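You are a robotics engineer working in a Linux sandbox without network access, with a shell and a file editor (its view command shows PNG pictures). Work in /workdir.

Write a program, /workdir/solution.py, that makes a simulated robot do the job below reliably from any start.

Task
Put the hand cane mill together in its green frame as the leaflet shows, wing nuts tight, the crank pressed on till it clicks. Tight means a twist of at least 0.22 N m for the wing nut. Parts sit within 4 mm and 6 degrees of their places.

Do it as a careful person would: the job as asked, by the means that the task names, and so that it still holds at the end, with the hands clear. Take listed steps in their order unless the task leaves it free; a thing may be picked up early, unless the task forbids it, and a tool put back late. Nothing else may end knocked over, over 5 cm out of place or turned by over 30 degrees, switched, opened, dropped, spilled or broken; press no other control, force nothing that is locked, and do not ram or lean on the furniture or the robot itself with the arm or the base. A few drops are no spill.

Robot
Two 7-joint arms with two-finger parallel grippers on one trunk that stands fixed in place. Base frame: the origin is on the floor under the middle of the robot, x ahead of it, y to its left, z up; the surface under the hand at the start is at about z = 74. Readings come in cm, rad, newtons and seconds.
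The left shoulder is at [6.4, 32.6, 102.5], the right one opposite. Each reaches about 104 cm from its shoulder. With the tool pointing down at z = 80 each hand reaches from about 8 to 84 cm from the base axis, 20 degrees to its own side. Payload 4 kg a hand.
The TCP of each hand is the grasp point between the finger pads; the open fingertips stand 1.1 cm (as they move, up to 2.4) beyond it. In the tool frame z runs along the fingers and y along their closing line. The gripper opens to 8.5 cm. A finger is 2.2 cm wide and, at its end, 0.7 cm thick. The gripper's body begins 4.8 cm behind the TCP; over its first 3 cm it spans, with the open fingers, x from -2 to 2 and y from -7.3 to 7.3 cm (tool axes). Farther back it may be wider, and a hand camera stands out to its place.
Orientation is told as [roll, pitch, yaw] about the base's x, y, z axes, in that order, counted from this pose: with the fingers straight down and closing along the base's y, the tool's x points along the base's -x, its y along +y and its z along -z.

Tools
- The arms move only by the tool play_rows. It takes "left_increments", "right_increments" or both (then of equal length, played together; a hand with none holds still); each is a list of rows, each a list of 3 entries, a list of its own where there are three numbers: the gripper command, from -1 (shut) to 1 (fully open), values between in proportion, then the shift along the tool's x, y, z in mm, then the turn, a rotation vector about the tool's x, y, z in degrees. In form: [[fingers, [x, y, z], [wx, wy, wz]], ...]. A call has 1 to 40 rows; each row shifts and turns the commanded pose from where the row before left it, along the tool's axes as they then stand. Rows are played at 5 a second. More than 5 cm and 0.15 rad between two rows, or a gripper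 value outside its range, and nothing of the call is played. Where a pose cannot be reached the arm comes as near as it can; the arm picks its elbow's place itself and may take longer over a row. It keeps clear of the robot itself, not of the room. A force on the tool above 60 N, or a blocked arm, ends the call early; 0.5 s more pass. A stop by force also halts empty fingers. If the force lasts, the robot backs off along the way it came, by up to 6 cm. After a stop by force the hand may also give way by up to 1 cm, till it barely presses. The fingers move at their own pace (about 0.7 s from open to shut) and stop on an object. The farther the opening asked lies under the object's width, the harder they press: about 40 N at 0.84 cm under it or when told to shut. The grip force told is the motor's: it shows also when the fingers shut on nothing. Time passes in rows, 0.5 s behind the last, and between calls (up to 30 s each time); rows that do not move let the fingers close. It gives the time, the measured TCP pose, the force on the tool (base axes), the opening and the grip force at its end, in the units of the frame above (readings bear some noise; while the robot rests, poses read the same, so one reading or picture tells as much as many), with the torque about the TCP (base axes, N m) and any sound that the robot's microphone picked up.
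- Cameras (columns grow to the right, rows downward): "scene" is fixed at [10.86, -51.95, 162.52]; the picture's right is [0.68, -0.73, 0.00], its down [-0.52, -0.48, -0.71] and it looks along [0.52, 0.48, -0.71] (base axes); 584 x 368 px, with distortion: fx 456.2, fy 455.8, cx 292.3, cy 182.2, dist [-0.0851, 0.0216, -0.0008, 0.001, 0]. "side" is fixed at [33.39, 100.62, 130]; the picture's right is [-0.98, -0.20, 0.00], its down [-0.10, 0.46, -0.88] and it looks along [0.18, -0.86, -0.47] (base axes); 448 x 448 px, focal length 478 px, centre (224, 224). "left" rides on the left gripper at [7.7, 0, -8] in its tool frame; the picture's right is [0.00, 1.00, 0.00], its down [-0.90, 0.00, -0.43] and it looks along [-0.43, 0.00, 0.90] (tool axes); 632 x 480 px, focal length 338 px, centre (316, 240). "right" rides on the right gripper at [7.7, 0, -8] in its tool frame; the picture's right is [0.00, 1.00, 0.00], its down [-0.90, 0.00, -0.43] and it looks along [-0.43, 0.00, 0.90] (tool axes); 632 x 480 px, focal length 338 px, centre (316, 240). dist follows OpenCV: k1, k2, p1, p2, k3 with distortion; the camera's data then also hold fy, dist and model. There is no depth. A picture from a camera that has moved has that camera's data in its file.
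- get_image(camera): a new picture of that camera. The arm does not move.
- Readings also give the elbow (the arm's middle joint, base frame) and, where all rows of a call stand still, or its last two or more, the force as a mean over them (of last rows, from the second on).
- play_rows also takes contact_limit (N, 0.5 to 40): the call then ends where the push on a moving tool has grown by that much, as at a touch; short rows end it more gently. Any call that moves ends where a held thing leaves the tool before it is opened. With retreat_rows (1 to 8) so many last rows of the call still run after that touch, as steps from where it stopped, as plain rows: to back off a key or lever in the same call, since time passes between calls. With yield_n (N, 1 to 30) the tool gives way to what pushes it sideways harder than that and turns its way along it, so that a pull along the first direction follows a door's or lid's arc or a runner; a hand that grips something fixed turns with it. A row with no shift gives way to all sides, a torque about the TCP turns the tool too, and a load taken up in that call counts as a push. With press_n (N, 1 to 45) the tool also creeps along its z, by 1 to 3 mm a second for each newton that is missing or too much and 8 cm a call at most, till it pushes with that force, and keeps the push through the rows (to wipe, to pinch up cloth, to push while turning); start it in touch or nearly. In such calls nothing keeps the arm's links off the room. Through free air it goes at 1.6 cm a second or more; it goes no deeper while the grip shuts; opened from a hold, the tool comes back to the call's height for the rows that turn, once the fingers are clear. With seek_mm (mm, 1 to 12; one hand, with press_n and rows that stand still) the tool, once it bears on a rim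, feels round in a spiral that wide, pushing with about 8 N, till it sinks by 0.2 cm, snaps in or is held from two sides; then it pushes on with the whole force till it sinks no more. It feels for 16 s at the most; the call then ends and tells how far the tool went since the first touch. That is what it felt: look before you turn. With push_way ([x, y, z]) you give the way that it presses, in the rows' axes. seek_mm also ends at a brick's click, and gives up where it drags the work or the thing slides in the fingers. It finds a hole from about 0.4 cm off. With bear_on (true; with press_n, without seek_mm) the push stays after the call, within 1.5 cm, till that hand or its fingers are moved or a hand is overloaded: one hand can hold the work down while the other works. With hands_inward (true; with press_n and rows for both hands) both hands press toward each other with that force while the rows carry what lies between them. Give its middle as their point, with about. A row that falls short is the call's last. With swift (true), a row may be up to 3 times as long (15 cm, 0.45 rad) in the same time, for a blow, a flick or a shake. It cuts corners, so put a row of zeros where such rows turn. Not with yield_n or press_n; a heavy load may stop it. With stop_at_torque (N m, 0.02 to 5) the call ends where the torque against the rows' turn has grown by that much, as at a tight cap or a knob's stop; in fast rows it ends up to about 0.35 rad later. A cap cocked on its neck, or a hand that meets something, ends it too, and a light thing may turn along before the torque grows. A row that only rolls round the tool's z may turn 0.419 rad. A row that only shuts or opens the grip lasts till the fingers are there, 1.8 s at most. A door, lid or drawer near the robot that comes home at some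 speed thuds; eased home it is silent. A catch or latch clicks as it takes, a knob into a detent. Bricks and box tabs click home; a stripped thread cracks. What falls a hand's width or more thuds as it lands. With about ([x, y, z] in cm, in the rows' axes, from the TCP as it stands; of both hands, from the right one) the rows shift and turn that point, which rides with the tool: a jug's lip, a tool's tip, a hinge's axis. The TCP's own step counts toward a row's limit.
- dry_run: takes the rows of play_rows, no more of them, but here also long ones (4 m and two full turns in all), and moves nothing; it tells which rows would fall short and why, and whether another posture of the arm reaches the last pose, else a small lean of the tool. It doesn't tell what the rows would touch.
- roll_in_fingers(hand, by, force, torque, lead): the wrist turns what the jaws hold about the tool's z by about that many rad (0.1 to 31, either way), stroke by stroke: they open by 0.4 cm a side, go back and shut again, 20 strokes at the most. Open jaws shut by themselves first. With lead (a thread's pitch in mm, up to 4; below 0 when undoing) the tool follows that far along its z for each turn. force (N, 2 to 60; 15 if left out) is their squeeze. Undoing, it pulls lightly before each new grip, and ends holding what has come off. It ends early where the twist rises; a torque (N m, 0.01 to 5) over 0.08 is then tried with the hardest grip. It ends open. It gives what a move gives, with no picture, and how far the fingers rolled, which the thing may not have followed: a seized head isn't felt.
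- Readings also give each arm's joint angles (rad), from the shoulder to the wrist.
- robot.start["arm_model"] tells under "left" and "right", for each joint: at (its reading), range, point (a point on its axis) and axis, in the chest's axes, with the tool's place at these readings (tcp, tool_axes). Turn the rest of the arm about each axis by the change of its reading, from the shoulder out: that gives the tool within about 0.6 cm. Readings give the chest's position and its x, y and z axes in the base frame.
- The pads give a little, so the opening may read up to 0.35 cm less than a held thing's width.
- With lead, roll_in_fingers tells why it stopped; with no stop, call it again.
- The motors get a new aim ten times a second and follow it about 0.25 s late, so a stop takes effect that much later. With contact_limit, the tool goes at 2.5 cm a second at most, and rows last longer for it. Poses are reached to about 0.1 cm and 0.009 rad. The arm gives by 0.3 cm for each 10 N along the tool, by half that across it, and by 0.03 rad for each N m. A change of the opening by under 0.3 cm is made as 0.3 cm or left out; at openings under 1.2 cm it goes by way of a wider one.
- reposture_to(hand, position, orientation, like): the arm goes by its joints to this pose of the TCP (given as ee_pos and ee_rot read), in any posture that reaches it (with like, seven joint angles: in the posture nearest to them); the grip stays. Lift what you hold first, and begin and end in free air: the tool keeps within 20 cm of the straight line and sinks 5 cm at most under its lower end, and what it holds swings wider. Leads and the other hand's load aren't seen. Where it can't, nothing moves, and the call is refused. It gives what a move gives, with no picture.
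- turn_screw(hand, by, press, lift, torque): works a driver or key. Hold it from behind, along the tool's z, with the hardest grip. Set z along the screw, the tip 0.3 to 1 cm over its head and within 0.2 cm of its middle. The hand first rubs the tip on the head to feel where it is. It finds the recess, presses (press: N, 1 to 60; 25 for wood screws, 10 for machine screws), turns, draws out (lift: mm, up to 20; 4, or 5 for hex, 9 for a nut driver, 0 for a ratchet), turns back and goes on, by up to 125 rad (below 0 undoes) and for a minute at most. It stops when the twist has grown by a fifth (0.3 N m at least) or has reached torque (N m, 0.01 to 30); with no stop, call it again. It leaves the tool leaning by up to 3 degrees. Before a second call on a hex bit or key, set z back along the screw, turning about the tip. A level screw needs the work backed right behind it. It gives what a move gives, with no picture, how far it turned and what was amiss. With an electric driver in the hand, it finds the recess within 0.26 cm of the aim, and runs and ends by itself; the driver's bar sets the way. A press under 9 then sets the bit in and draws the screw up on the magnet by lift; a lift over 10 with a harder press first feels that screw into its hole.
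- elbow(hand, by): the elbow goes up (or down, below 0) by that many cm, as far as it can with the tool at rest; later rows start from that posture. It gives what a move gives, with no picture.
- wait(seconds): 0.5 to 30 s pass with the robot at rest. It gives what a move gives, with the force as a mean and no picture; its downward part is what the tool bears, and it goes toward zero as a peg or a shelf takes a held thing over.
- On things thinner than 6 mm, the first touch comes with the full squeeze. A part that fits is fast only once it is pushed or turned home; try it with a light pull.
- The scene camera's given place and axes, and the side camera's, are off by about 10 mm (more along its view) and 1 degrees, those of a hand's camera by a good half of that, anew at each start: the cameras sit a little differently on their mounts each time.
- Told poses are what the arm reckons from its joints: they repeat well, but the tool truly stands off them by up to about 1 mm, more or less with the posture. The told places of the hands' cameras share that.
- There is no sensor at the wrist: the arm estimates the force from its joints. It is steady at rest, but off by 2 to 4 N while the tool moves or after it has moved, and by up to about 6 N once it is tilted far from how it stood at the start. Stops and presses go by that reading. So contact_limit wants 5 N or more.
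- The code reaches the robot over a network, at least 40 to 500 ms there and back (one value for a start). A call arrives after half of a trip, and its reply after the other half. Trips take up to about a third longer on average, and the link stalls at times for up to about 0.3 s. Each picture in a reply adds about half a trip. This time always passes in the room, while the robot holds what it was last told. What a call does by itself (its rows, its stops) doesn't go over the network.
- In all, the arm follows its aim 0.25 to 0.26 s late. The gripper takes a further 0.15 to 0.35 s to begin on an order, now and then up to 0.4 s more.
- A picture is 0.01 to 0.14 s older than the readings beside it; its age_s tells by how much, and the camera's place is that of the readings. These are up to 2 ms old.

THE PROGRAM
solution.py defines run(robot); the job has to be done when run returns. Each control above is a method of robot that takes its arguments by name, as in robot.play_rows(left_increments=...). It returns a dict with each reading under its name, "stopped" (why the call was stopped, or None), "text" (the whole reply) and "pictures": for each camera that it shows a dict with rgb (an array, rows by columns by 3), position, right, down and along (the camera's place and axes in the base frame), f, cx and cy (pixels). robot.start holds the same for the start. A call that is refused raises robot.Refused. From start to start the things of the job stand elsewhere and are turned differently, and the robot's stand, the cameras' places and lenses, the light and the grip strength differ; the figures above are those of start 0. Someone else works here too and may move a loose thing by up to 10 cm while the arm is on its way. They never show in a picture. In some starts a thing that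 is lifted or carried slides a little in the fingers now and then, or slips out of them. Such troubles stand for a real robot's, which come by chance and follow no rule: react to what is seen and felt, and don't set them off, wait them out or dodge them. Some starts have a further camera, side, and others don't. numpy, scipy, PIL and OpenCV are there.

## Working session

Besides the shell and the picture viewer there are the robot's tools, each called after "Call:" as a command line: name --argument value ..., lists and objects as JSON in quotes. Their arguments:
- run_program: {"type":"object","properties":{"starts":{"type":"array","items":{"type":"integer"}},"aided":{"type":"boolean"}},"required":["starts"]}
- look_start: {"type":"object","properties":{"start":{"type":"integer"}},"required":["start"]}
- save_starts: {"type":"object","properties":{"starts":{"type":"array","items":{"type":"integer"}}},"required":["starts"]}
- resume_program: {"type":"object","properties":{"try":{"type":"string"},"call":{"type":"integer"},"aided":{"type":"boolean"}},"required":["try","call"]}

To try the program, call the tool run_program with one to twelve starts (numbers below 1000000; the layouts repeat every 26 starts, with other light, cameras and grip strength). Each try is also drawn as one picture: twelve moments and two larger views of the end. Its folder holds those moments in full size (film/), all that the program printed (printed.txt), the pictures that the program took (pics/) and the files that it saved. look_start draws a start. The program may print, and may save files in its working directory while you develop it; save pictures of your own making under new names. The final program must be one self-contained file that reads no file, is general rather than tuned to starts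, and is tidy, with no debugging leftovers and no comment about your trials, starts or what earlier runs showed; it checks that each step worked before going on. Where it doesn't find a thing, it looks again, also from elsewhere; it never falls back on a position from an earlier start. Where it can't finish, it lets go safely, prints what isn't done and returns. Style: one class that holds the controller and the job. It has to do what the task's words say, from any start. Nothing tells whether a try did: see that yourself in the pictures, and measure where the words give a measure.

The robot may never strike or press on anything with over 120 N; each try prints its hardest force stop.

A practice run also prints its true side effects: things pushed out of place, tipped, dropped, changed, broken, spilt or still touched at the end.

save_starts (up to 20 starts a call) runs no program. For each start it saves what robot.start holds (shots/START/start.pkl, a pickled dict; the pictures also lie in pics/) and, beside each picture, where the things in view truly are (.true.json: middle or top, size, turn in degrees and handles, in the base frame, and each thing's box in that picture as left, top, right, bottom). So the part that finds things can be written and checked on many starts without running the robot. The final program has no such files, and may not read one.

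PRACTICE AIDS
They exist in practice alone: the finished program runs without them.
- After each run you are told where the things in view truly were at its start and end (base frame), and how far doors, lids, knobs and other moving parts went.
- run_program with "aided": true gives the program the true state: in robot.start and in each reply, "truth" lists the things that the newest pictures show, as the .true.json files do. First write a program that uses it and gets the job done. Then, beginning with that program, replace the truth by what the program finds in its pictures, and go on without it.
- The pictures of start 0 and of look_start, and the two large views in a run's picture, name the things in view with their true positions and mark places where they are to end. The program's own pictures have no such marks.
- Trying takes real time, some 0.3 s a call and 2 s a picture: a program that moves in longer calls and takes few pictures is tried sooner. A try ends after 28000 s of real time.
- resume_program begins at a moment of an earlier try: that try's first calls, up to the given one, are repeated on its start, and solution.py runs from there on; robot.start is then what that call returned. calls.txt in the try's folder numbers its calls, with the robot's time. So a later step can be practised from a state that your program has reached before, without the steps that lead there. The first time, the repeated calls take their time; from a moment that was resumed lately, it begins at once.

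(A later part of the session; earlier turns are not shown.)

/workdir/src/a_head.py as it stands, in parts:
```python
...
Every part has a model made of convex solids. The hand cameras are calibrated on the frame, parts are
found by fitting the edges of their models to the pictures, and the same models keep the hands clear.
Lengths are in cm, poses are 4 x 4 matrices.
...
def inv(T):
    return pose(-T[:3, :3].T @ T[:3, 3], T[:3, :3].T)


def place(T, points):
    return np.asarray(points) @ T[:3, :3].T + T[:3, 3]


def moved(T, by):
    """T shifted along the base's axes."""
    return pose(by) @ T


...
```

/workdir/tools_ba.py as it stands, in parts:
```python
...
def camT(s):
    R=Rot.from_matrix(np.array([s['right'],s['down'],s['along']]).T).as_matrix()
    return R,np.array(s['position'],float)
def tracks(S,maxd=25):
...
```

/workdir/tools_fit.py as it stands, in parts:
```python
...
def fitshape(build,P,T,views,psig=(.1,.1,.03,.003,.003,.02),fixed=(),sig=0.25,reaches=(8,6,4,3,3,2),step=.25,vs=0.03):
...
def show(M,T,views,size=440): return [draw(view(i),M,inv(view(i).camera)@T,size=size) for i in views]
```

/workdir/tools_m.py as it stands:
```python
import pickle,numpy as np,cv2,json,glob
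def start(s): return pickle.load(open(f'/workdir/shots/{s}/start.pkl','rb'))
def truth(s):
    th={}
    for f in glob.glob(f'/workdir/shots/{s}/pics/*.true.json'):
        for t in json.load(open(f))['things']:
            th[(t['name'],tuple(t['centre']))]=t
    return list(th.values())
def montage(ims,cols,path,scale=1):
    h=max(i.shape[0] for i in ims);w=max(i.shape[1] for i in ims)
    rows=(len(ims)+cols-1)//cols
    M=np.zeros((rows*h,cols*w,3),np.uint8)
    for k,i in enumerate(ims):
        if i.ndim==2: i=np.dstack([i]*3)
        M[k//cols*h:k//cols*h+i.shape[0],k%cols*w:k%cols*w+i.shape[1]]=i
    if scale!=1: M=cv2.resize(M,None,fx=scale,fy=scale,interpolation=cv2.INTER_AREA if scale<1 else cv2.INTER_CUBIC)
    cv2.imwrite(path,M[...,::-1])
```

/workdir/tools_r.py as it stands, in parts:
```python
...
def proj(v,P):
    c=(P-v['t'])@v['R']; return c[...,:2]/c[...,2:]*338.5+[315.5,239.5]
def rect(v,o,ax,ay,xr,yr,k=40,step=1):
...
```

View /workdir/tmp/a.png

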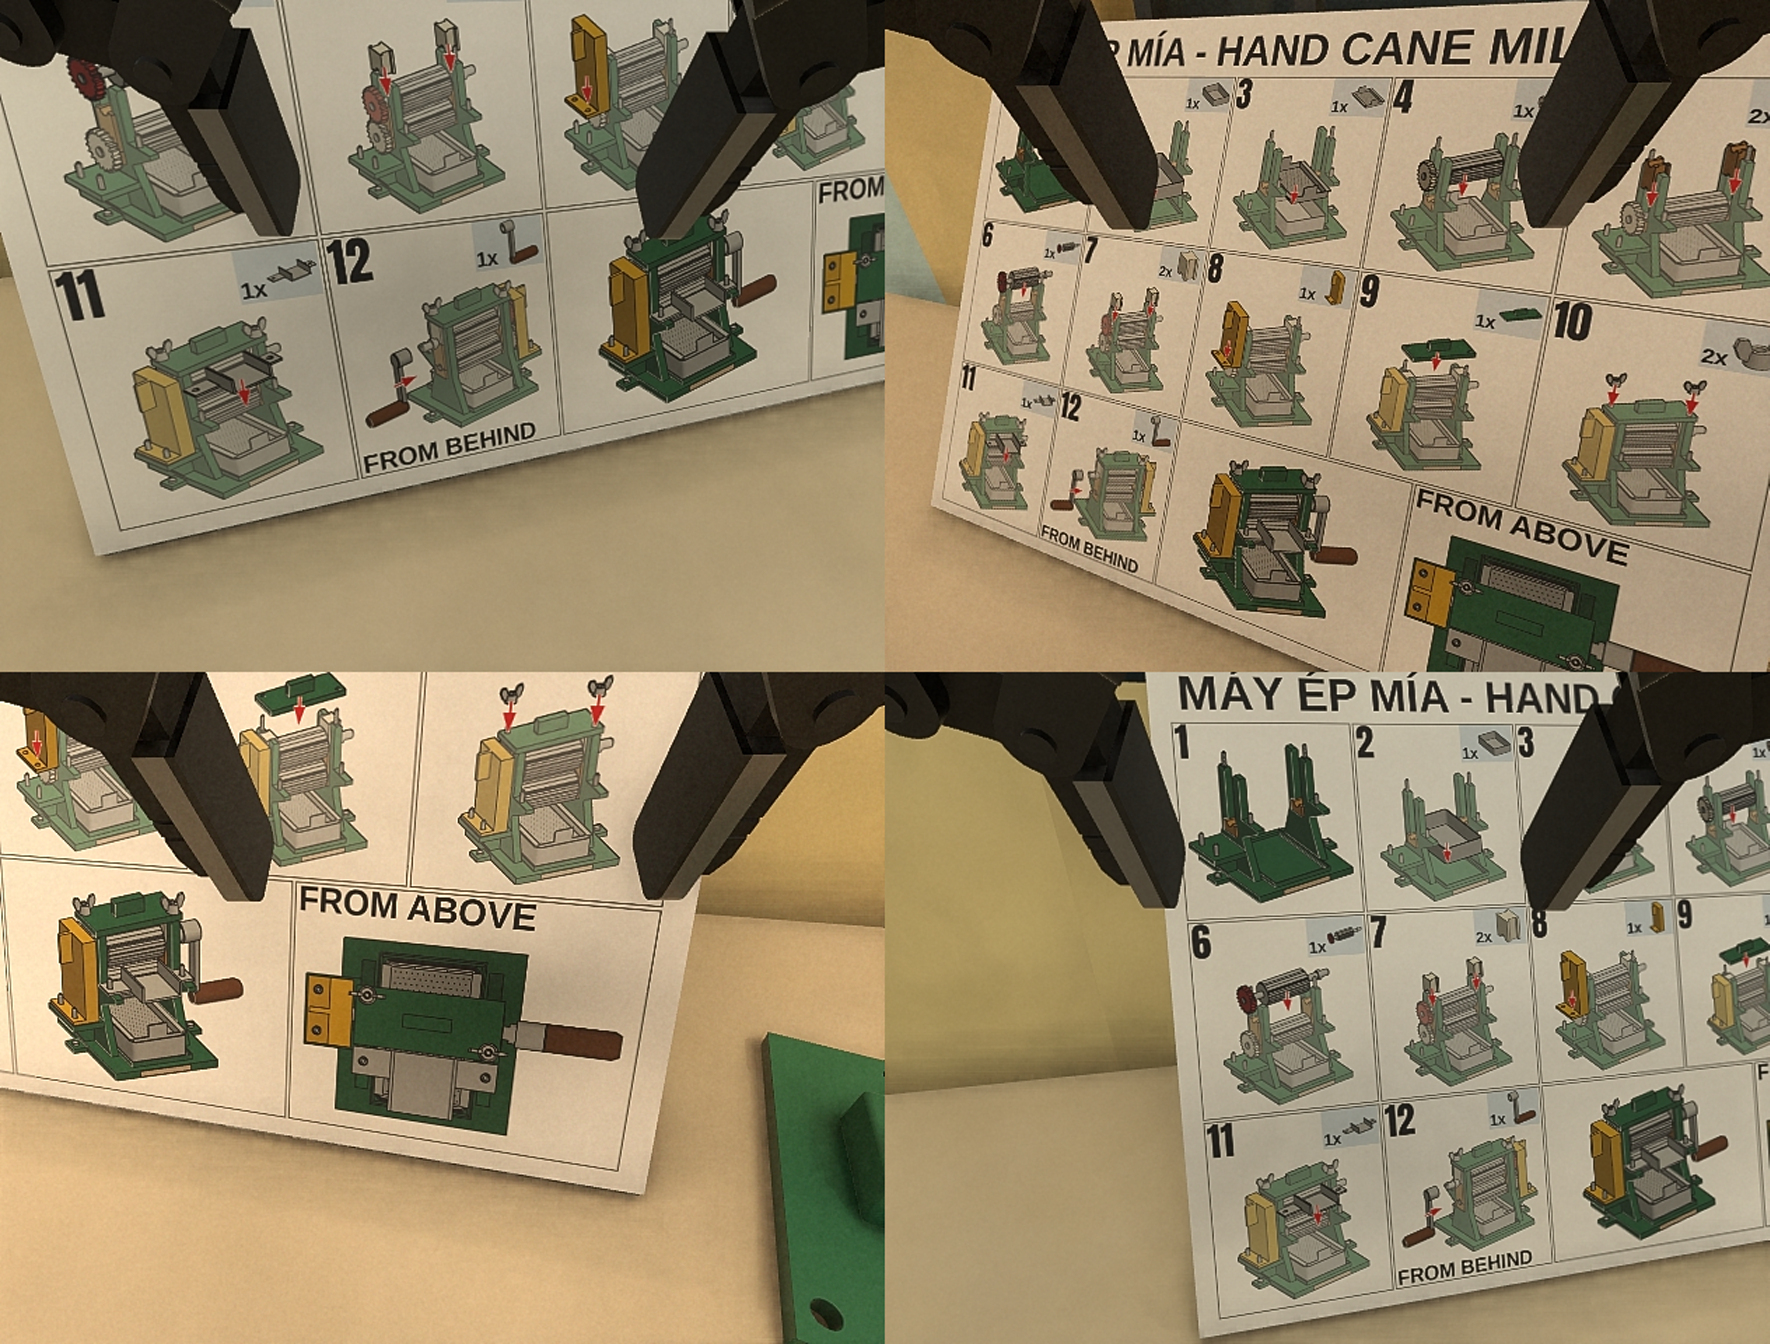

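```bash
cd /workdir; cat > tmp/top.py <<'E'
import pickle,numpy as np,cv2,sys
from tools_m import *
def top(s,cam,k=3.2):
    p=start(s)['pictures'].get(cam)
    if p is None: return None
    xs=np.arange(115,25,-1/k);ys=np.arange(70,-70,-1/k)
    P=np.stack(np.broadcast_arrays(xs[:,None],ys[None],74.),-1)
    c=(P-np.array(p['position']))@np.array([p['right'],p['down'],p['along']]).T
    uv=c[...,:2]/np.maximum(c[...,2:],1e-3)
    if 'dist' in p:
        r2=(uv**2).sum(-1,keepdims=True);d=p['dist'];uv=uv*(1+d[0]*r2+d[1]*r2*r2)
    uv=(uv*p['f']+[p['cx'],p['cy']]).astype(np.float32)
    return cv2.remap(p['rgb'],uv[...,0],uv[...,1],cv2.INTER_LINEAR)
ims=[]
for s in range(0,20):
    im=top(s,'scene'); b=top(s,'side')
    im=im.copy(); cv2.putText(im,str(s),(5,20),0,.7,(255,0,0),2); ims.append(im)
montage(ims,4,'tmp/a.png')
E
PYTHONPATH=. python tmp/top.py
```

```text
Traceback (most recent call last):
  File "/workdir/tmp/top.py", line 1, in <module>
    import pickle,numpy as np,cv2,sys
ModuleNotFoundError: No module named 'cv2'
```

View /workdir/tmp/a.png

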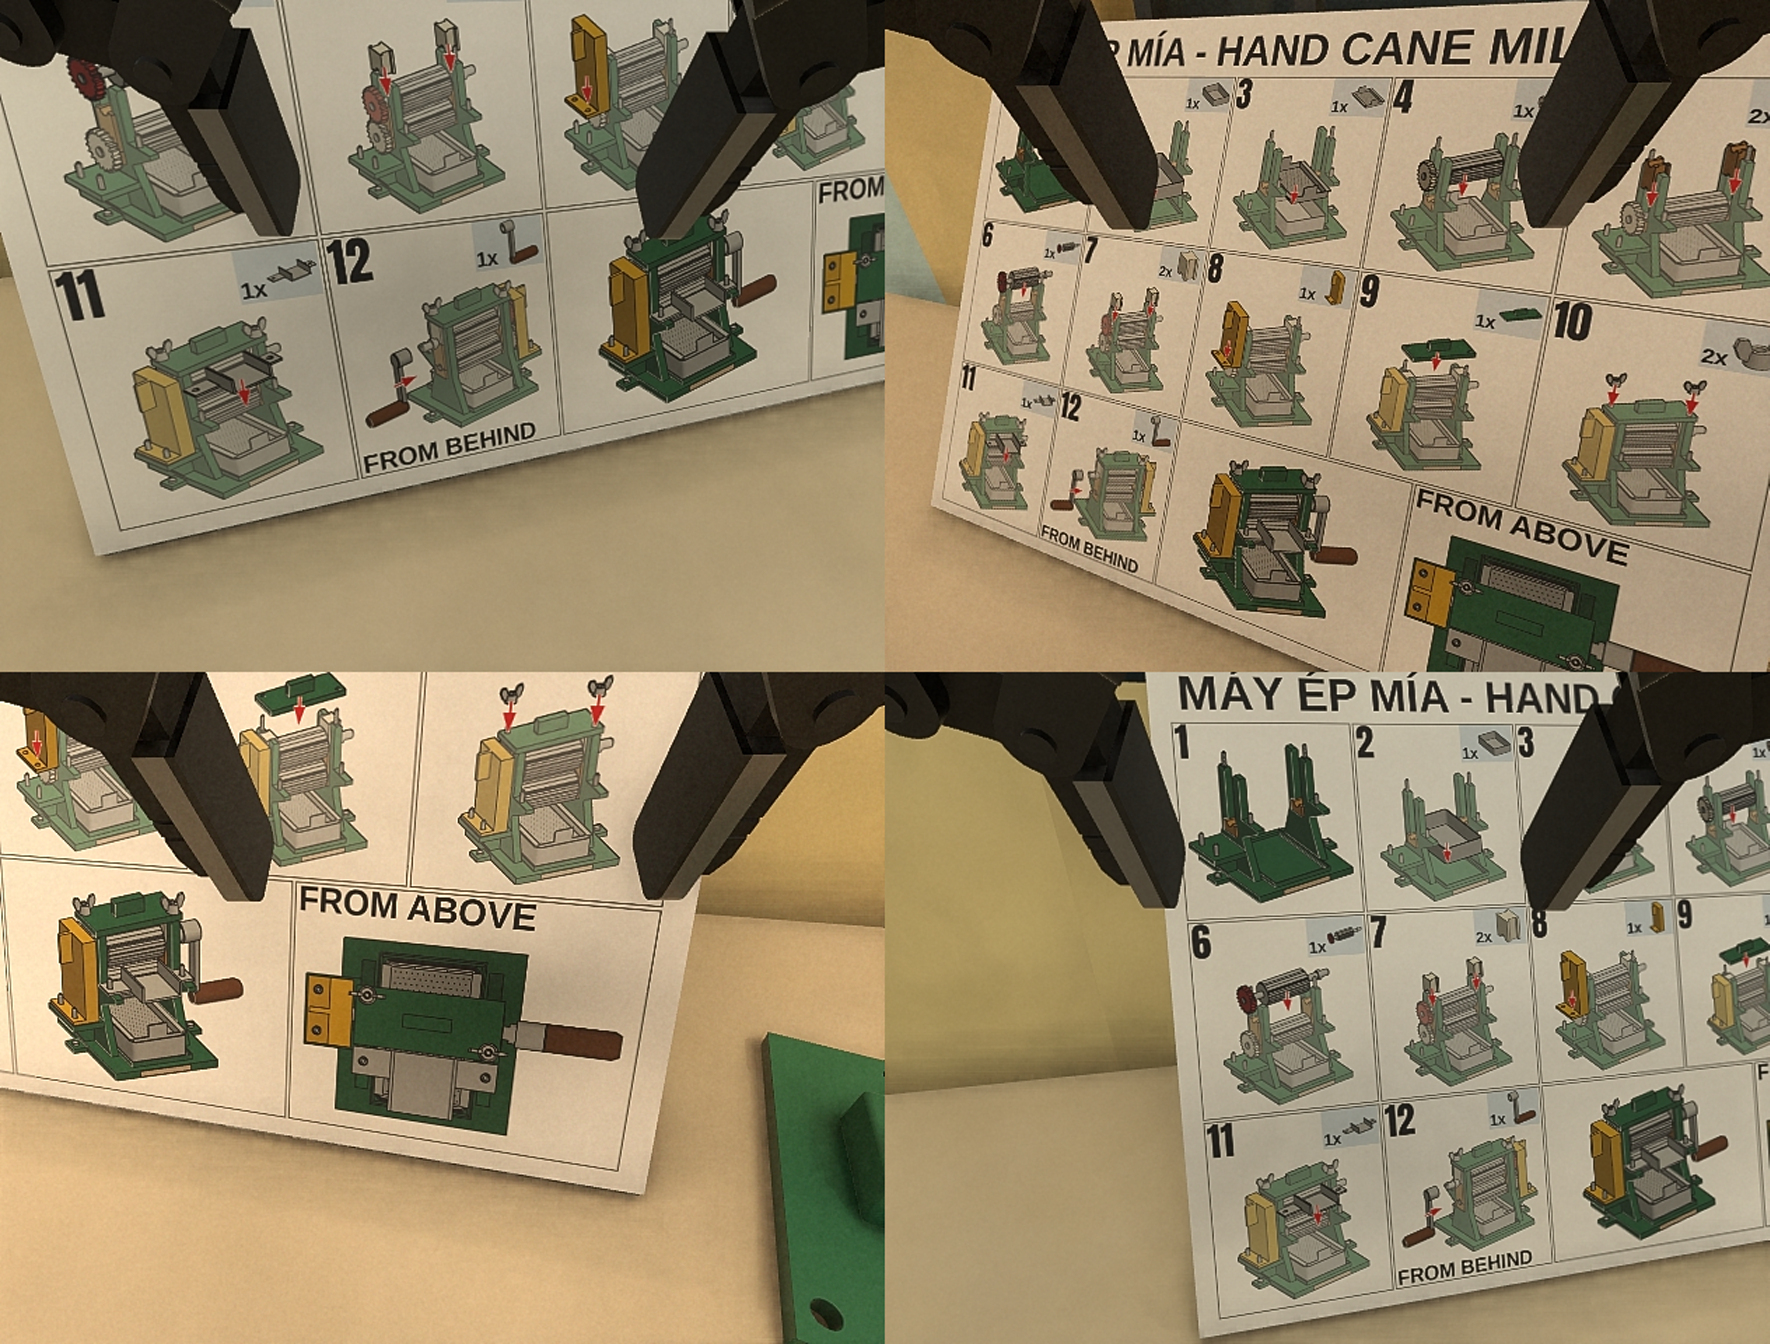

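```bash
cd /workdir; python - < tmp/top.py
```

```text
(no output)
```

View /workdir/tmp/a.png

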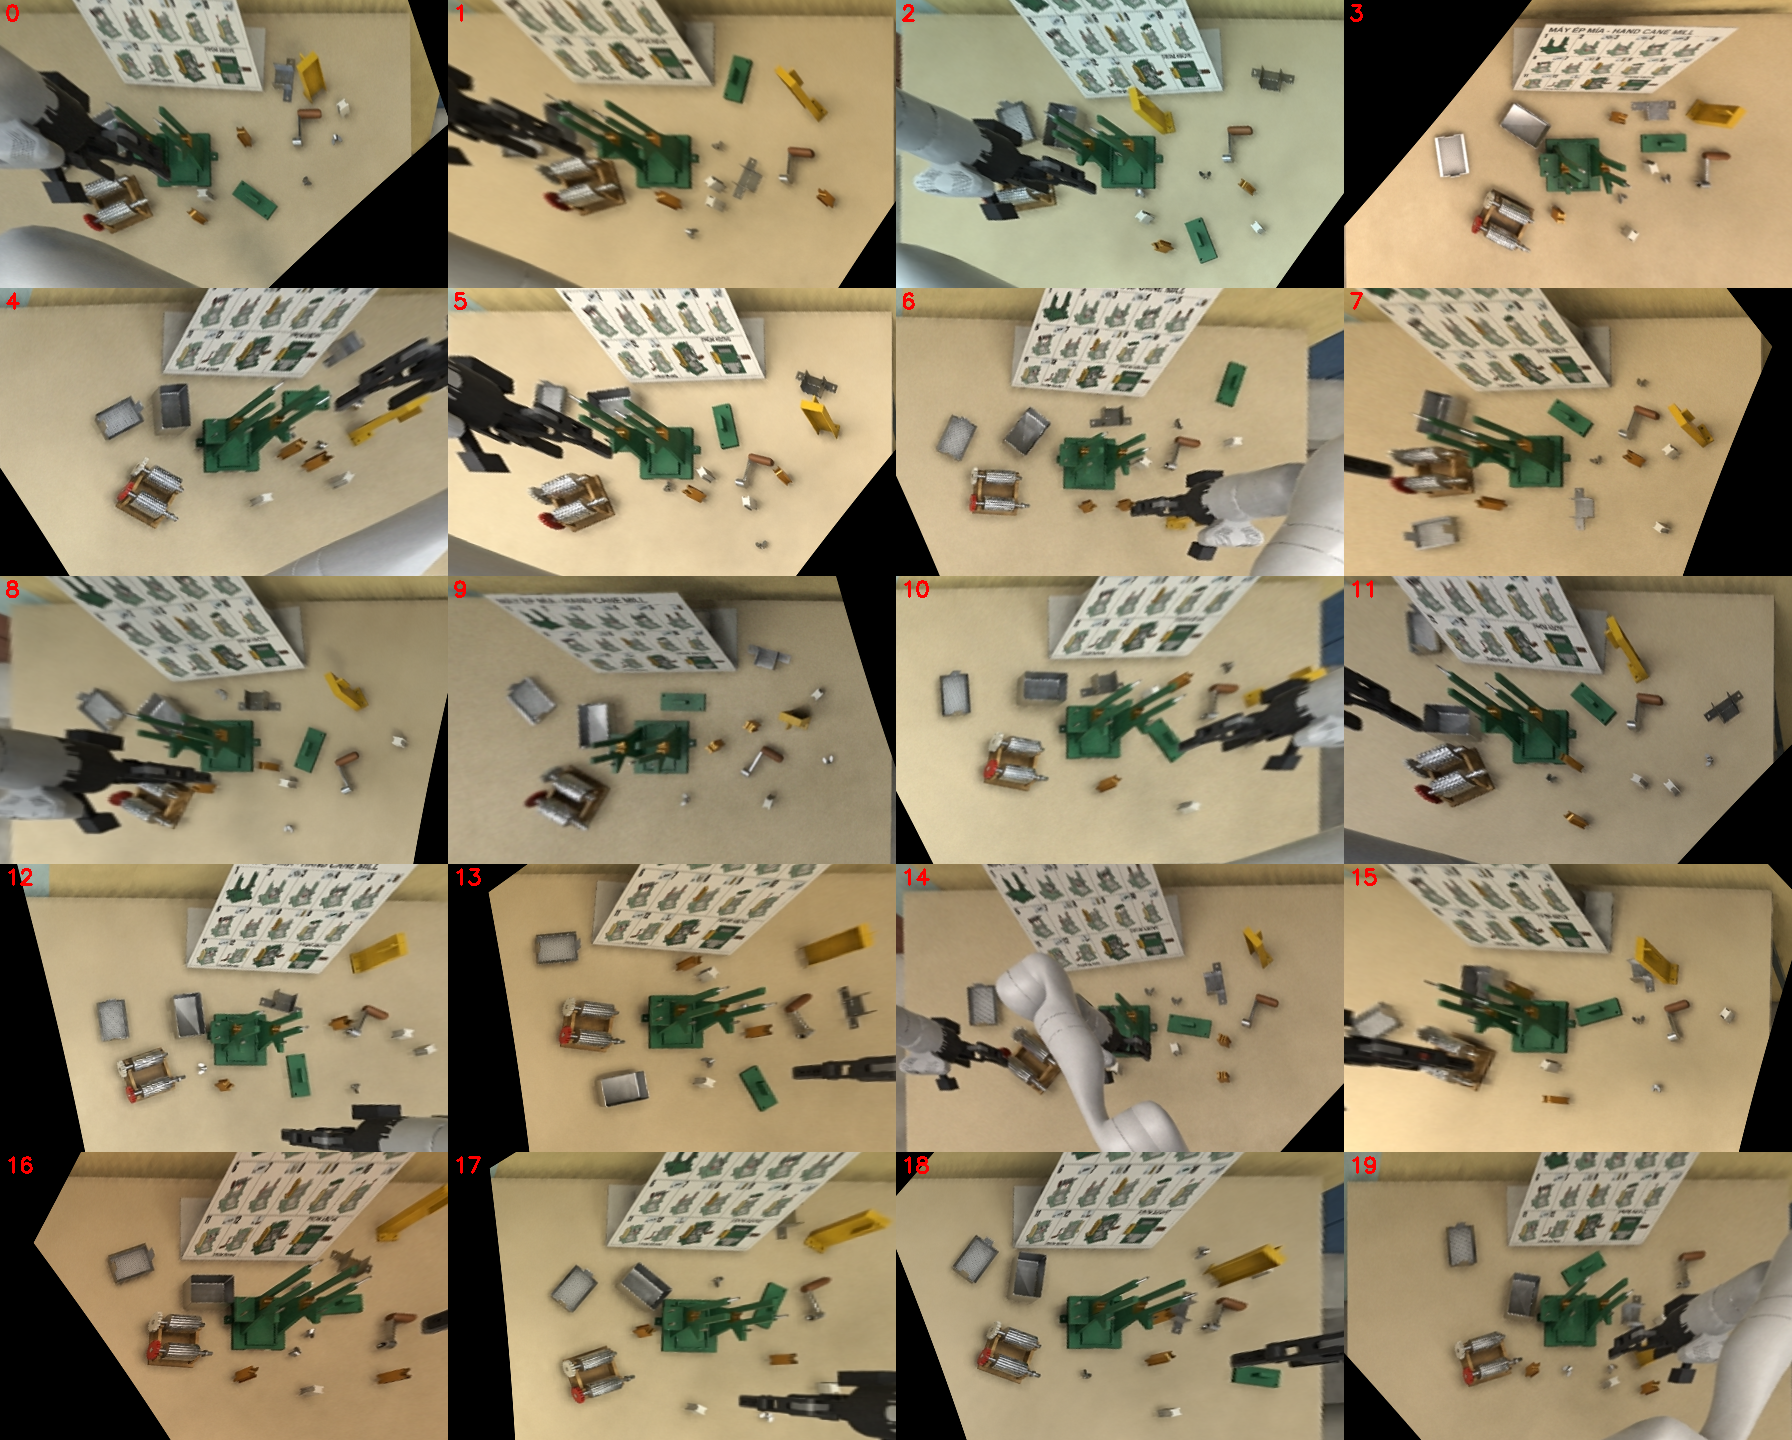

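```bash
cd /workdir; python - <<'E'
import pickle,numpy as np
from tools_m import montage
V=pickle.load(open('tmp/V.pkl','rb'))
montage([V[i]['rgb'][::-1,::-1] for i in (40,42,44,47,49,51,54,58,62,64,66,67)],3,'tmp/a.png',1.0)
E
```

```text
(no output)
```

View /workdir/tmp/a.png

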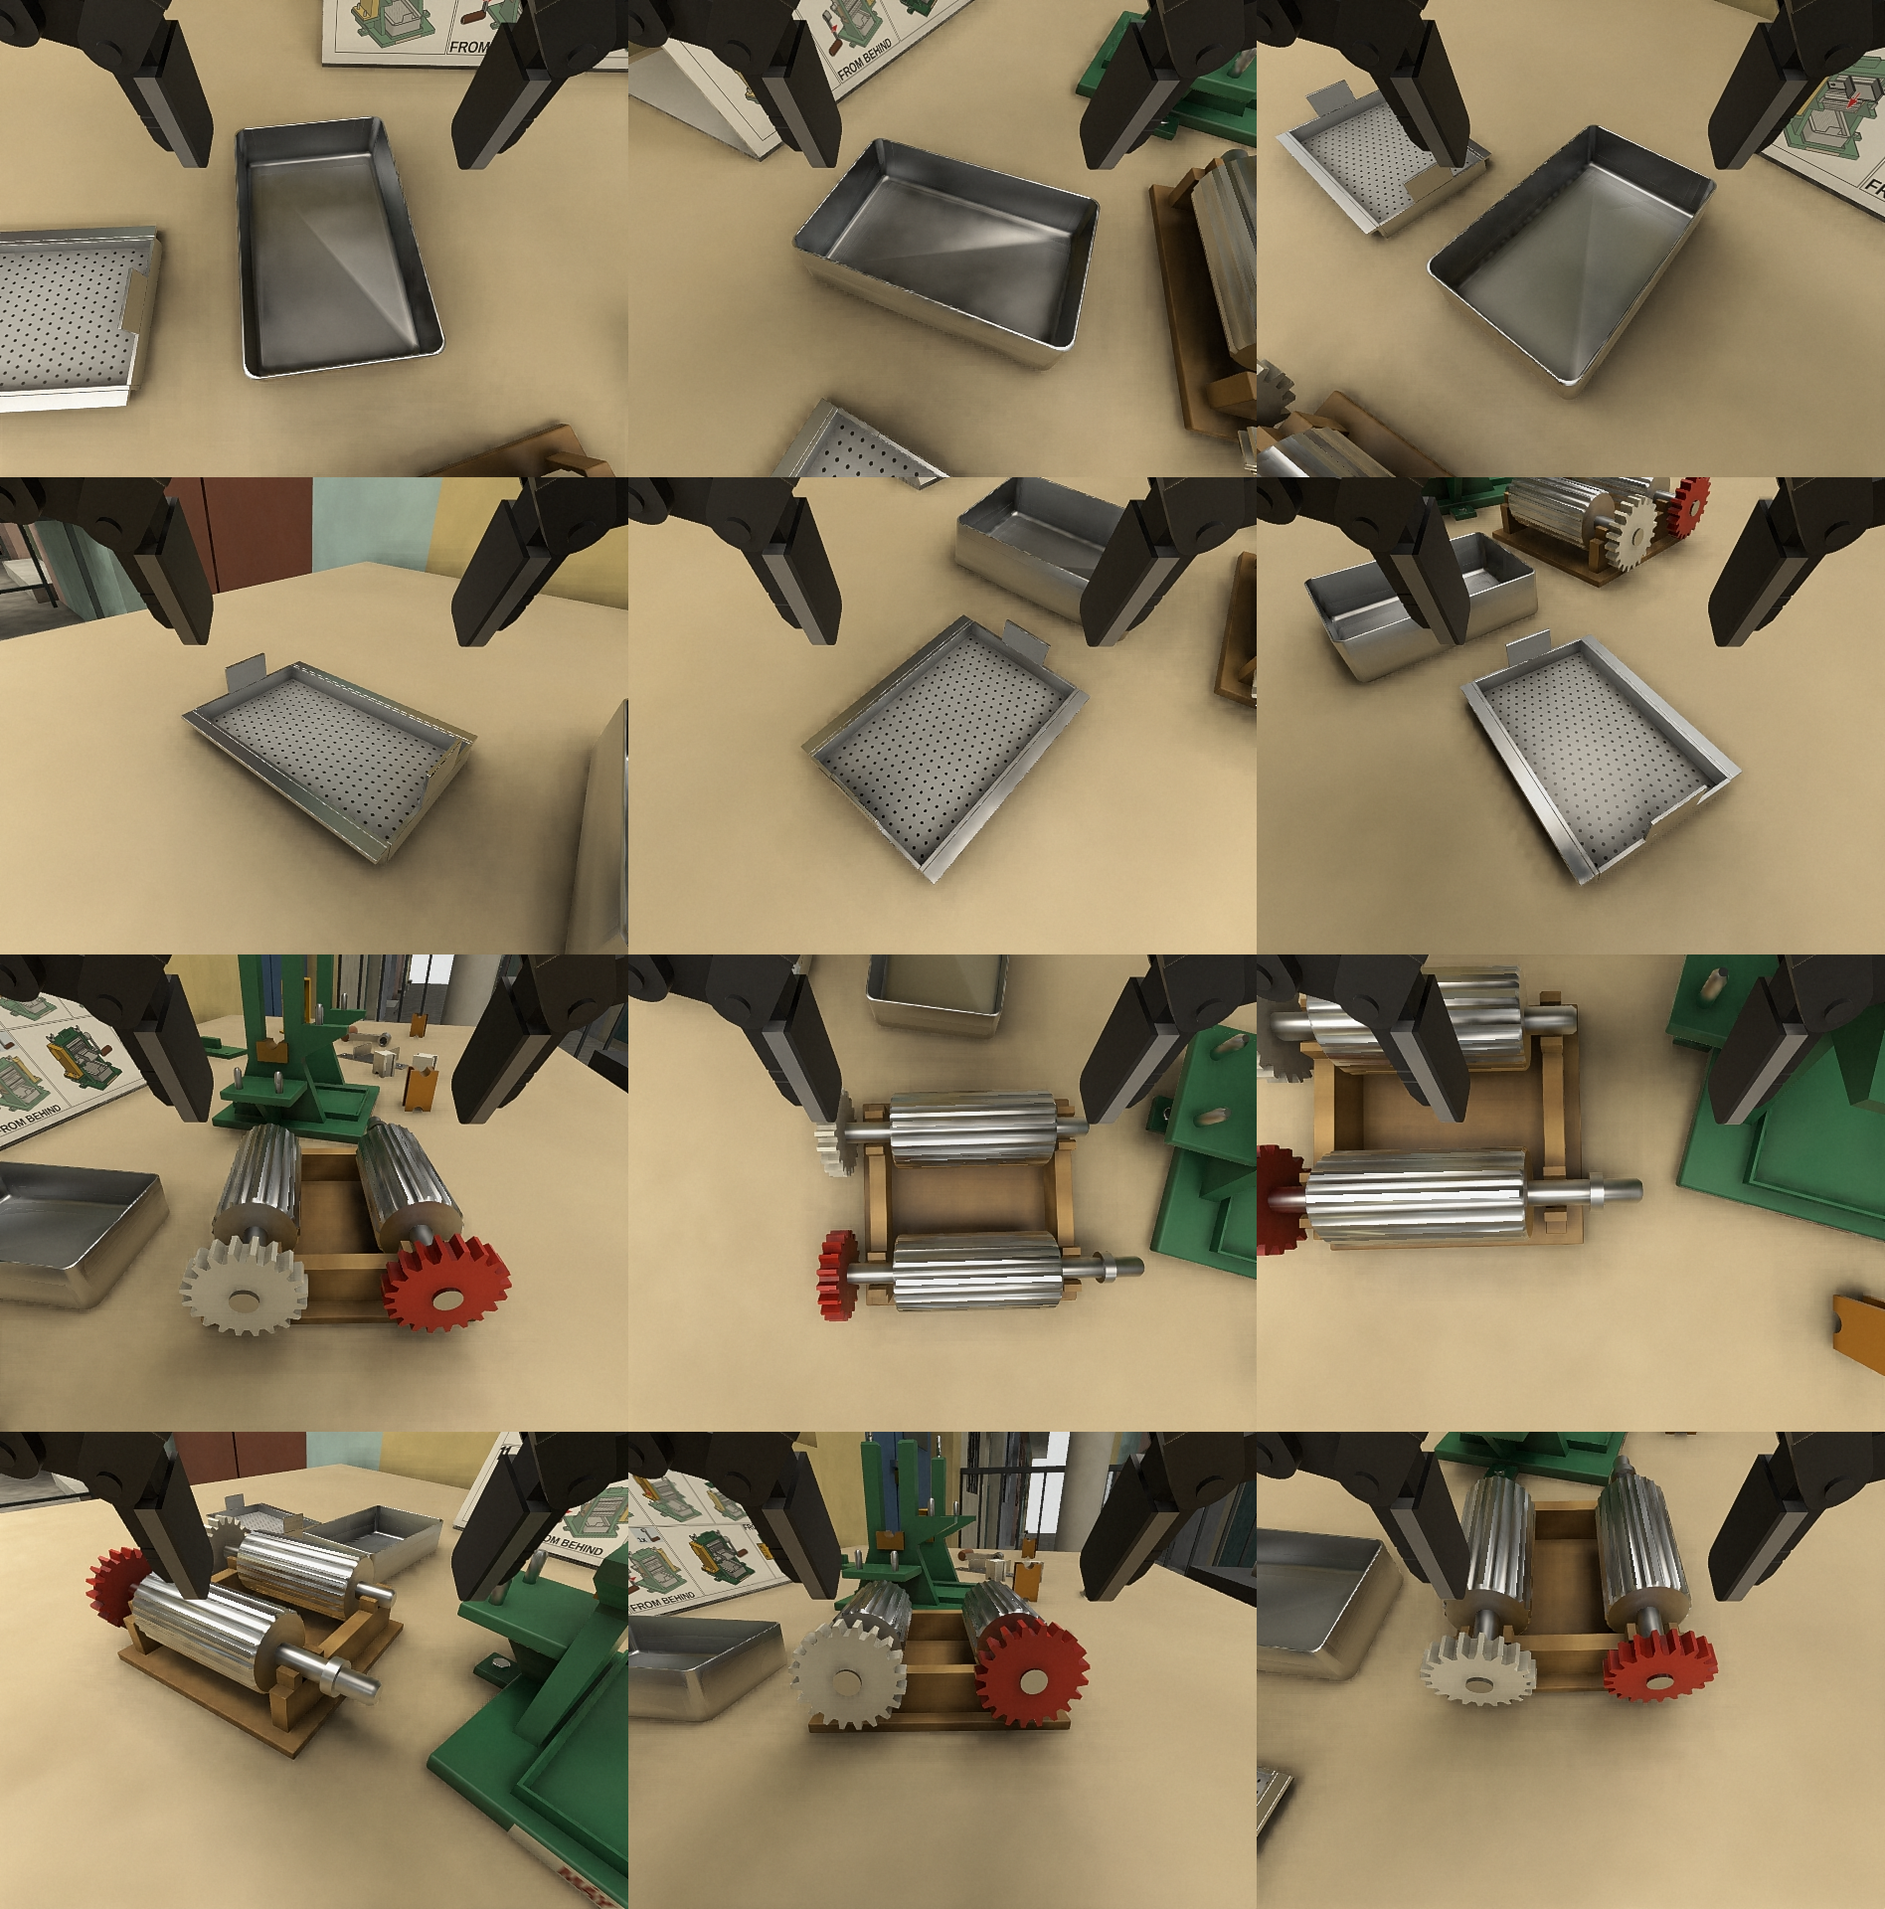

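```bash
cd /workdir; python - <<'E'
from tools_fit import *
import tools_r as tr
PP=pickle.load(open('tmp/parts.pkl','rb'))
ims=[]
P,T,M=fitshape(m_pan,dict(P_pan,a=6.45,b=4.15,a0=6.4,b0=4.1,h=3.15,c=.6,t=.1),PP['pan'][1],range(40,46),fixed=('t','c'),sig=.08,reaches=(4,3,3,2));ims+=show(M,T,[40,42]);PP['pan']=(P,T)
P,T,M=fitshape(m_strainer,dict(P_strainer,a=6.05,b=3.68,h=1.1,f=4.42,fa=6.05,ta=6.05,tt=.12,tw=1.4,th=2.7),PP['strainer'][1],range(46,53),fixed=('t','fl','tt'),sig=.08,reaches=(4,3,3,2));ims+=show(M,T,[47,51]);PP['strainer']=(P,T)
P,T,M=fitshape(m_chute,dict(PP['chute'][0],t=.15,h=2.0),moved(PP['chute'][1],(0,0,-.1)),range(92,99),psig=(.1,.1,.01,.003,.003,.02),fixed=('t',),sig=.08,reaches=(4,3,3,2));ims+=show(M,T,[93,96]);PP['chute']=(P,T)
T=PP['lroll'][1]
ims+=[tr.rect(V[i],T[:3,3],-T[:3,1],T[:3,0],(3.5,10.5),(-3,3),62,.5) for i in (58,62)]
print(T)
for i in range(105,114):
    p=tr.proj(V[i],PP['nut'][1][:3,3]).astype(int); ims.append(cv2.resize(V[i]['rgb'][max(p[1]-55,0):p[1]+55,max(p[0]-55,0):p[0]+55],None,fx=4,fy=4,interpolation=cv2.INTER_CUBIC)[::-1,::-1])
montage(ims[:16],4,'tmp/a.png')
pickle.dump(PP,open('tmp/parts2.pkl','wb'))
print([t for t in __import__('tools_m').truth(1) if 'nut' in t['name'] or 'rest' in t['name']]); print(PP['nut'][1])
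E
```

```text
a=6.48 b=4.20 a0=6.47 b0=4.19 h=2.99
pose [71.866 26.95  74.04 ] [-0.205 -0.032  0.076]
a=6.05 b=3.71 h=1.00 ta=6.04 tw=1.40 th=2.65 fa=6.03 f=4.44
pose [68.046 41.826 74.02 ] [ 0.094 -0.045  0.042]
s0=0.30 s1=2.85 b=6.58 x0=-2.80 w0=2.74 w1=2.96 h=1.96 hx=1.58 hy=5.61 hr=0.46
pose [ 57.456 -25.795  74.018] [-0.003  0.053  0.01 ]
[[ 0.958 -0.286  0.001 50.902]
 [ 0.286  0.958  0.002 19.641]
 [-0.001 -0.002  1.    77.552]
 [ 0.     0.     0.     1.   ]]
[{'name': 'wing nut', 'centre': [41.1, -8.5, 74.6], 'size': [3.4, 1.7, 2.1], 'yaw': -21.0, 'tilt': 100, 'foot_top_z': [73.3, 76.0], 'box': [93, 117, 116, 145]}, {'name': 'wing nut', 'centre': [67.7, -16.6, 74.6], 'size': [3.4, 1.7, 2.1], 'yaw': 115.0, 'tilt': 100, 'foot_top_z': [73.6, 75.7], 'box': [86, 308, 110, 325]}, {'name': 'roller rest', 'centre': [54.8, 20.8, 75.9], 'size': [14.0, 13.6, 3.8], 'yaw': -73.0, 'tilt': 0, 'foot_top_z': [74.0, 77.8], 'box': [283, 178, 407, 297]}]
[[ 0.927  0.02  -0.374 41.479]
 [-0.364 -0.189 -0.912 -7.532]
 [-0.089  0.982 -0.168 74.756]
 [ 0.     0.     0.     1.   ]]
```

View /workdir/tmp/a.png

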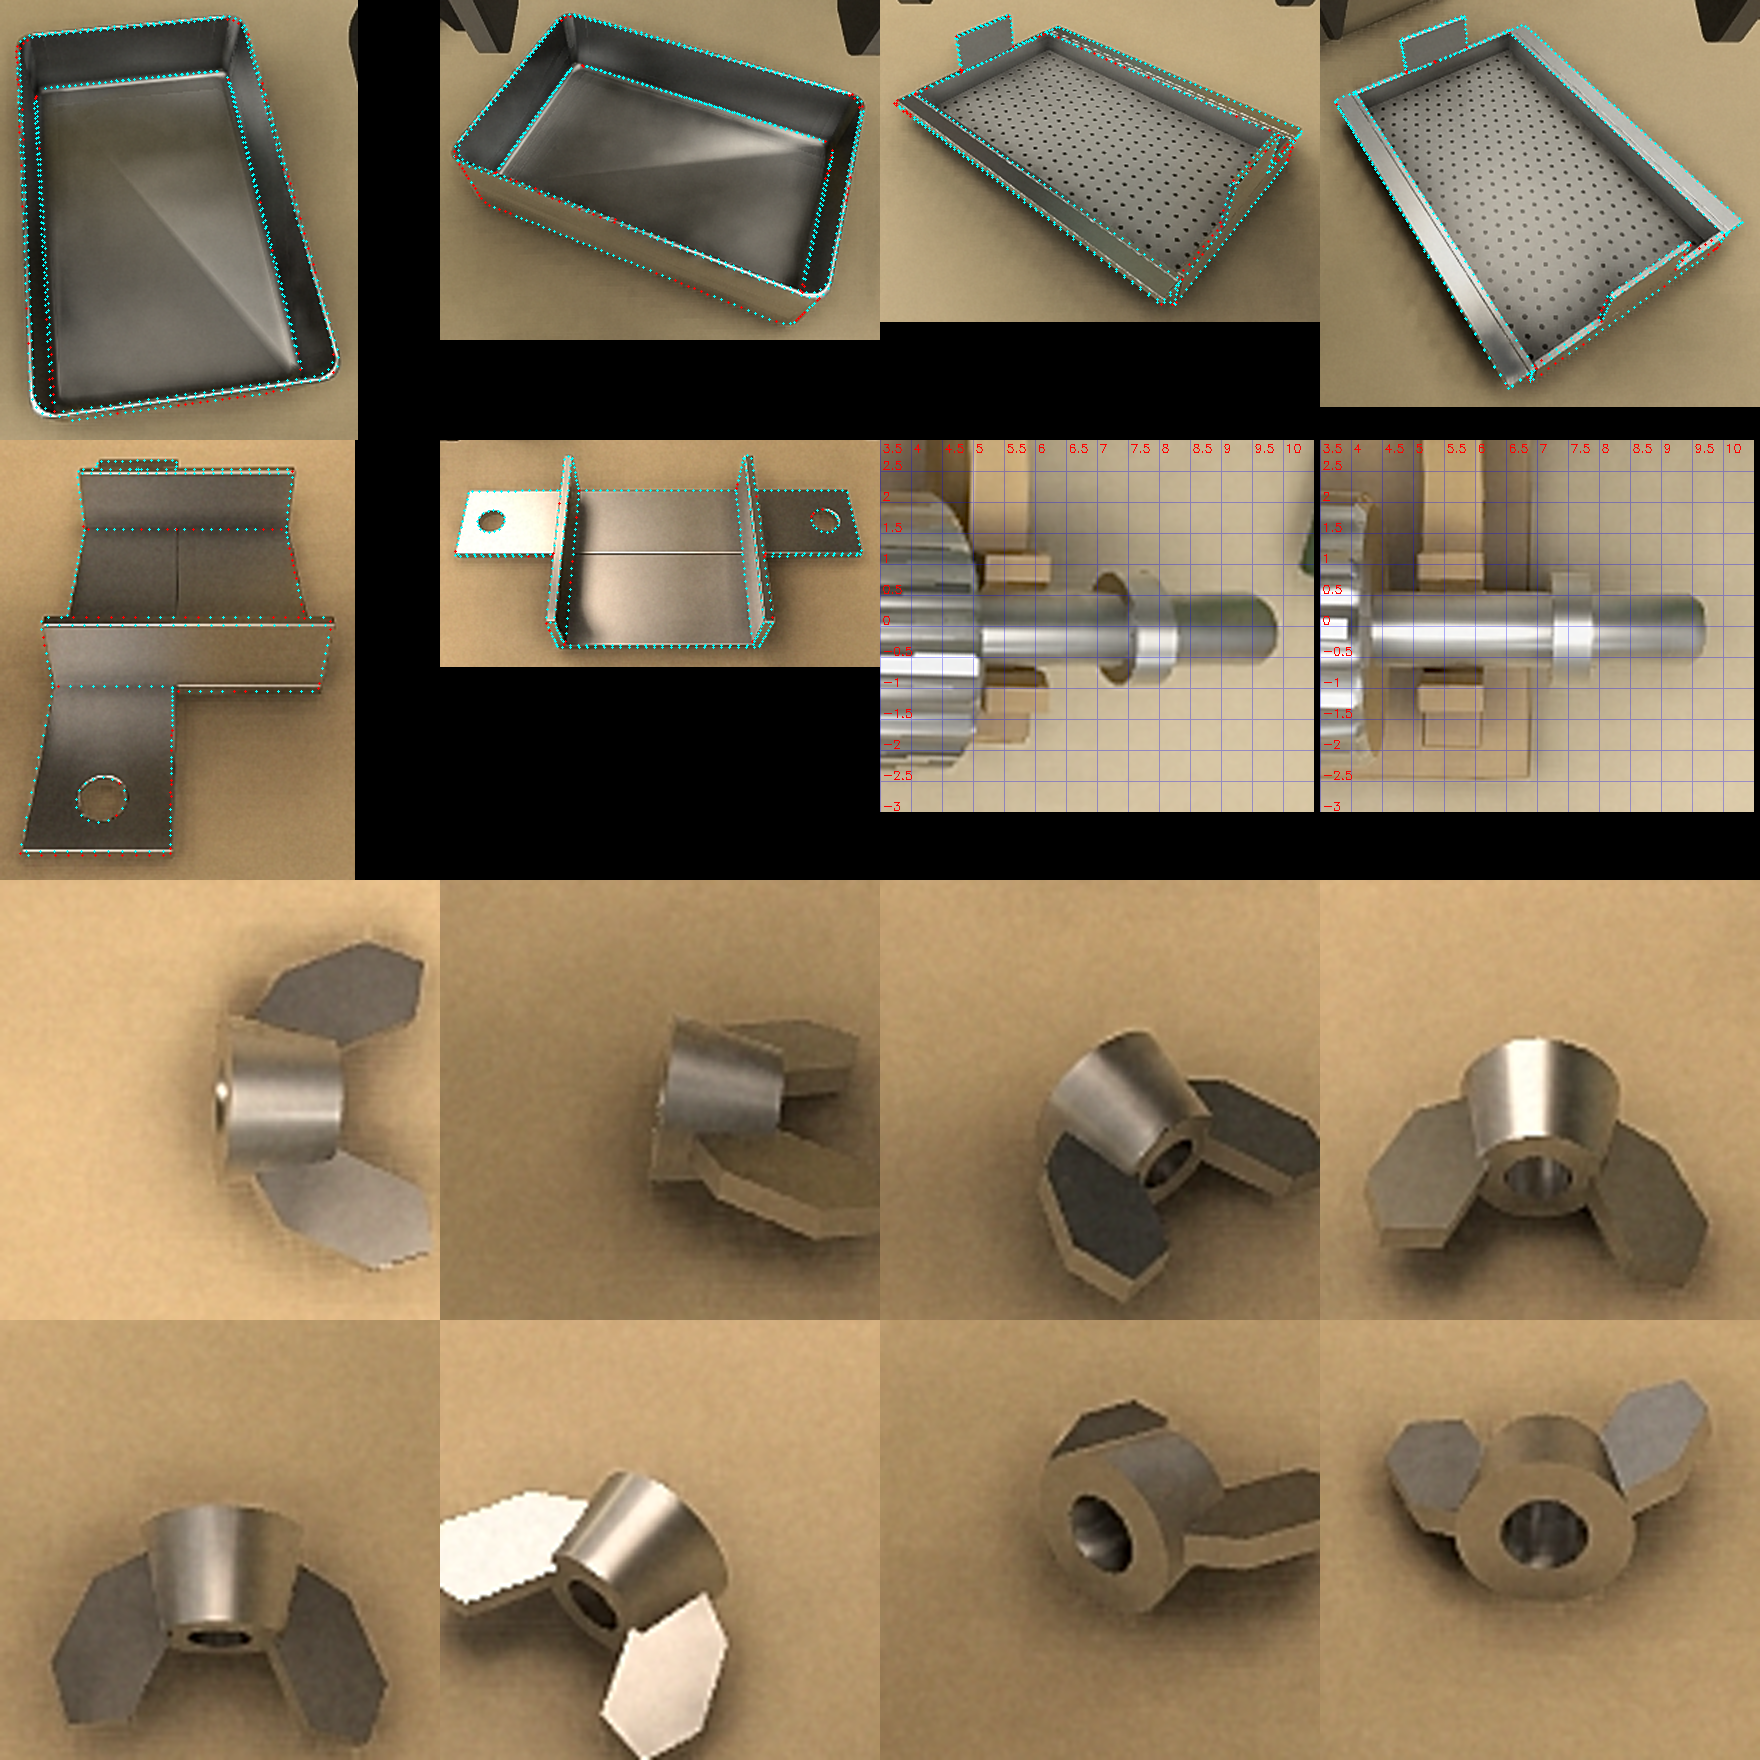

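```bash
cd /workdir; python - <<'E'
from tools_fit import *
import tools_r as tr
PP=pickle.load(open('tmp/parts2.pkl','rb'))
ims=[]
T=PP['pan'][1].copy();T[2,3]=74
for i in range(40,46):
    print(i,place(inv(T),V[i]['t']))
    ims+=[tr.rect(V[i],T[:3,3]+[0,0,3.2],T[:3,0],T[:3,1],(4.5,7.5),(2.2,5.2),100,.5),tr.rect(V[i],T[:3,3]+[0,0,3.2],T[:3,0],T[:3,1],(-7.5,-4.5),(-5.2,-2.2),100,.5)]
T=PP['strainer'][1].copy();T[2,3]=74
for i in range(46,52):
    print(i,place(inv(T),V[i]['t']))
    ims+=[tr.rect(V[i],T[:3,3]+[0,0,1.15],T[:3,0],T[:3,1],(4.,7.),(2.2,5.2),100,.5),tr.rect(V[i],T[:3,3]+[0,0,1.15],T[:3,0],T[:3,1],(-7.,-4.),(-5.2,-2.2),100,.5)]
montage(ims,6,'tmp/a.png')
E
```

```text
40 [-7.287  1.6   17.527]
41 [-14.063   2.423  11.683]
42 [-3.235  9.456 15.954]
43 [ 2.598 14.057 11.567]
44 [-8.429 -5.561 15.976]
45 [ -4.371 -11.682  13.987]
46 [-12.442   1.341  12.252]
47 [-8.611 10.394 11.152]
48 [ 1.274 13.307 11.238]
49 [ 6.458  5.183 15.914]
50 [13.332 -1.473 11.092]
51 [ 8.44  -6.402 14.371]
```

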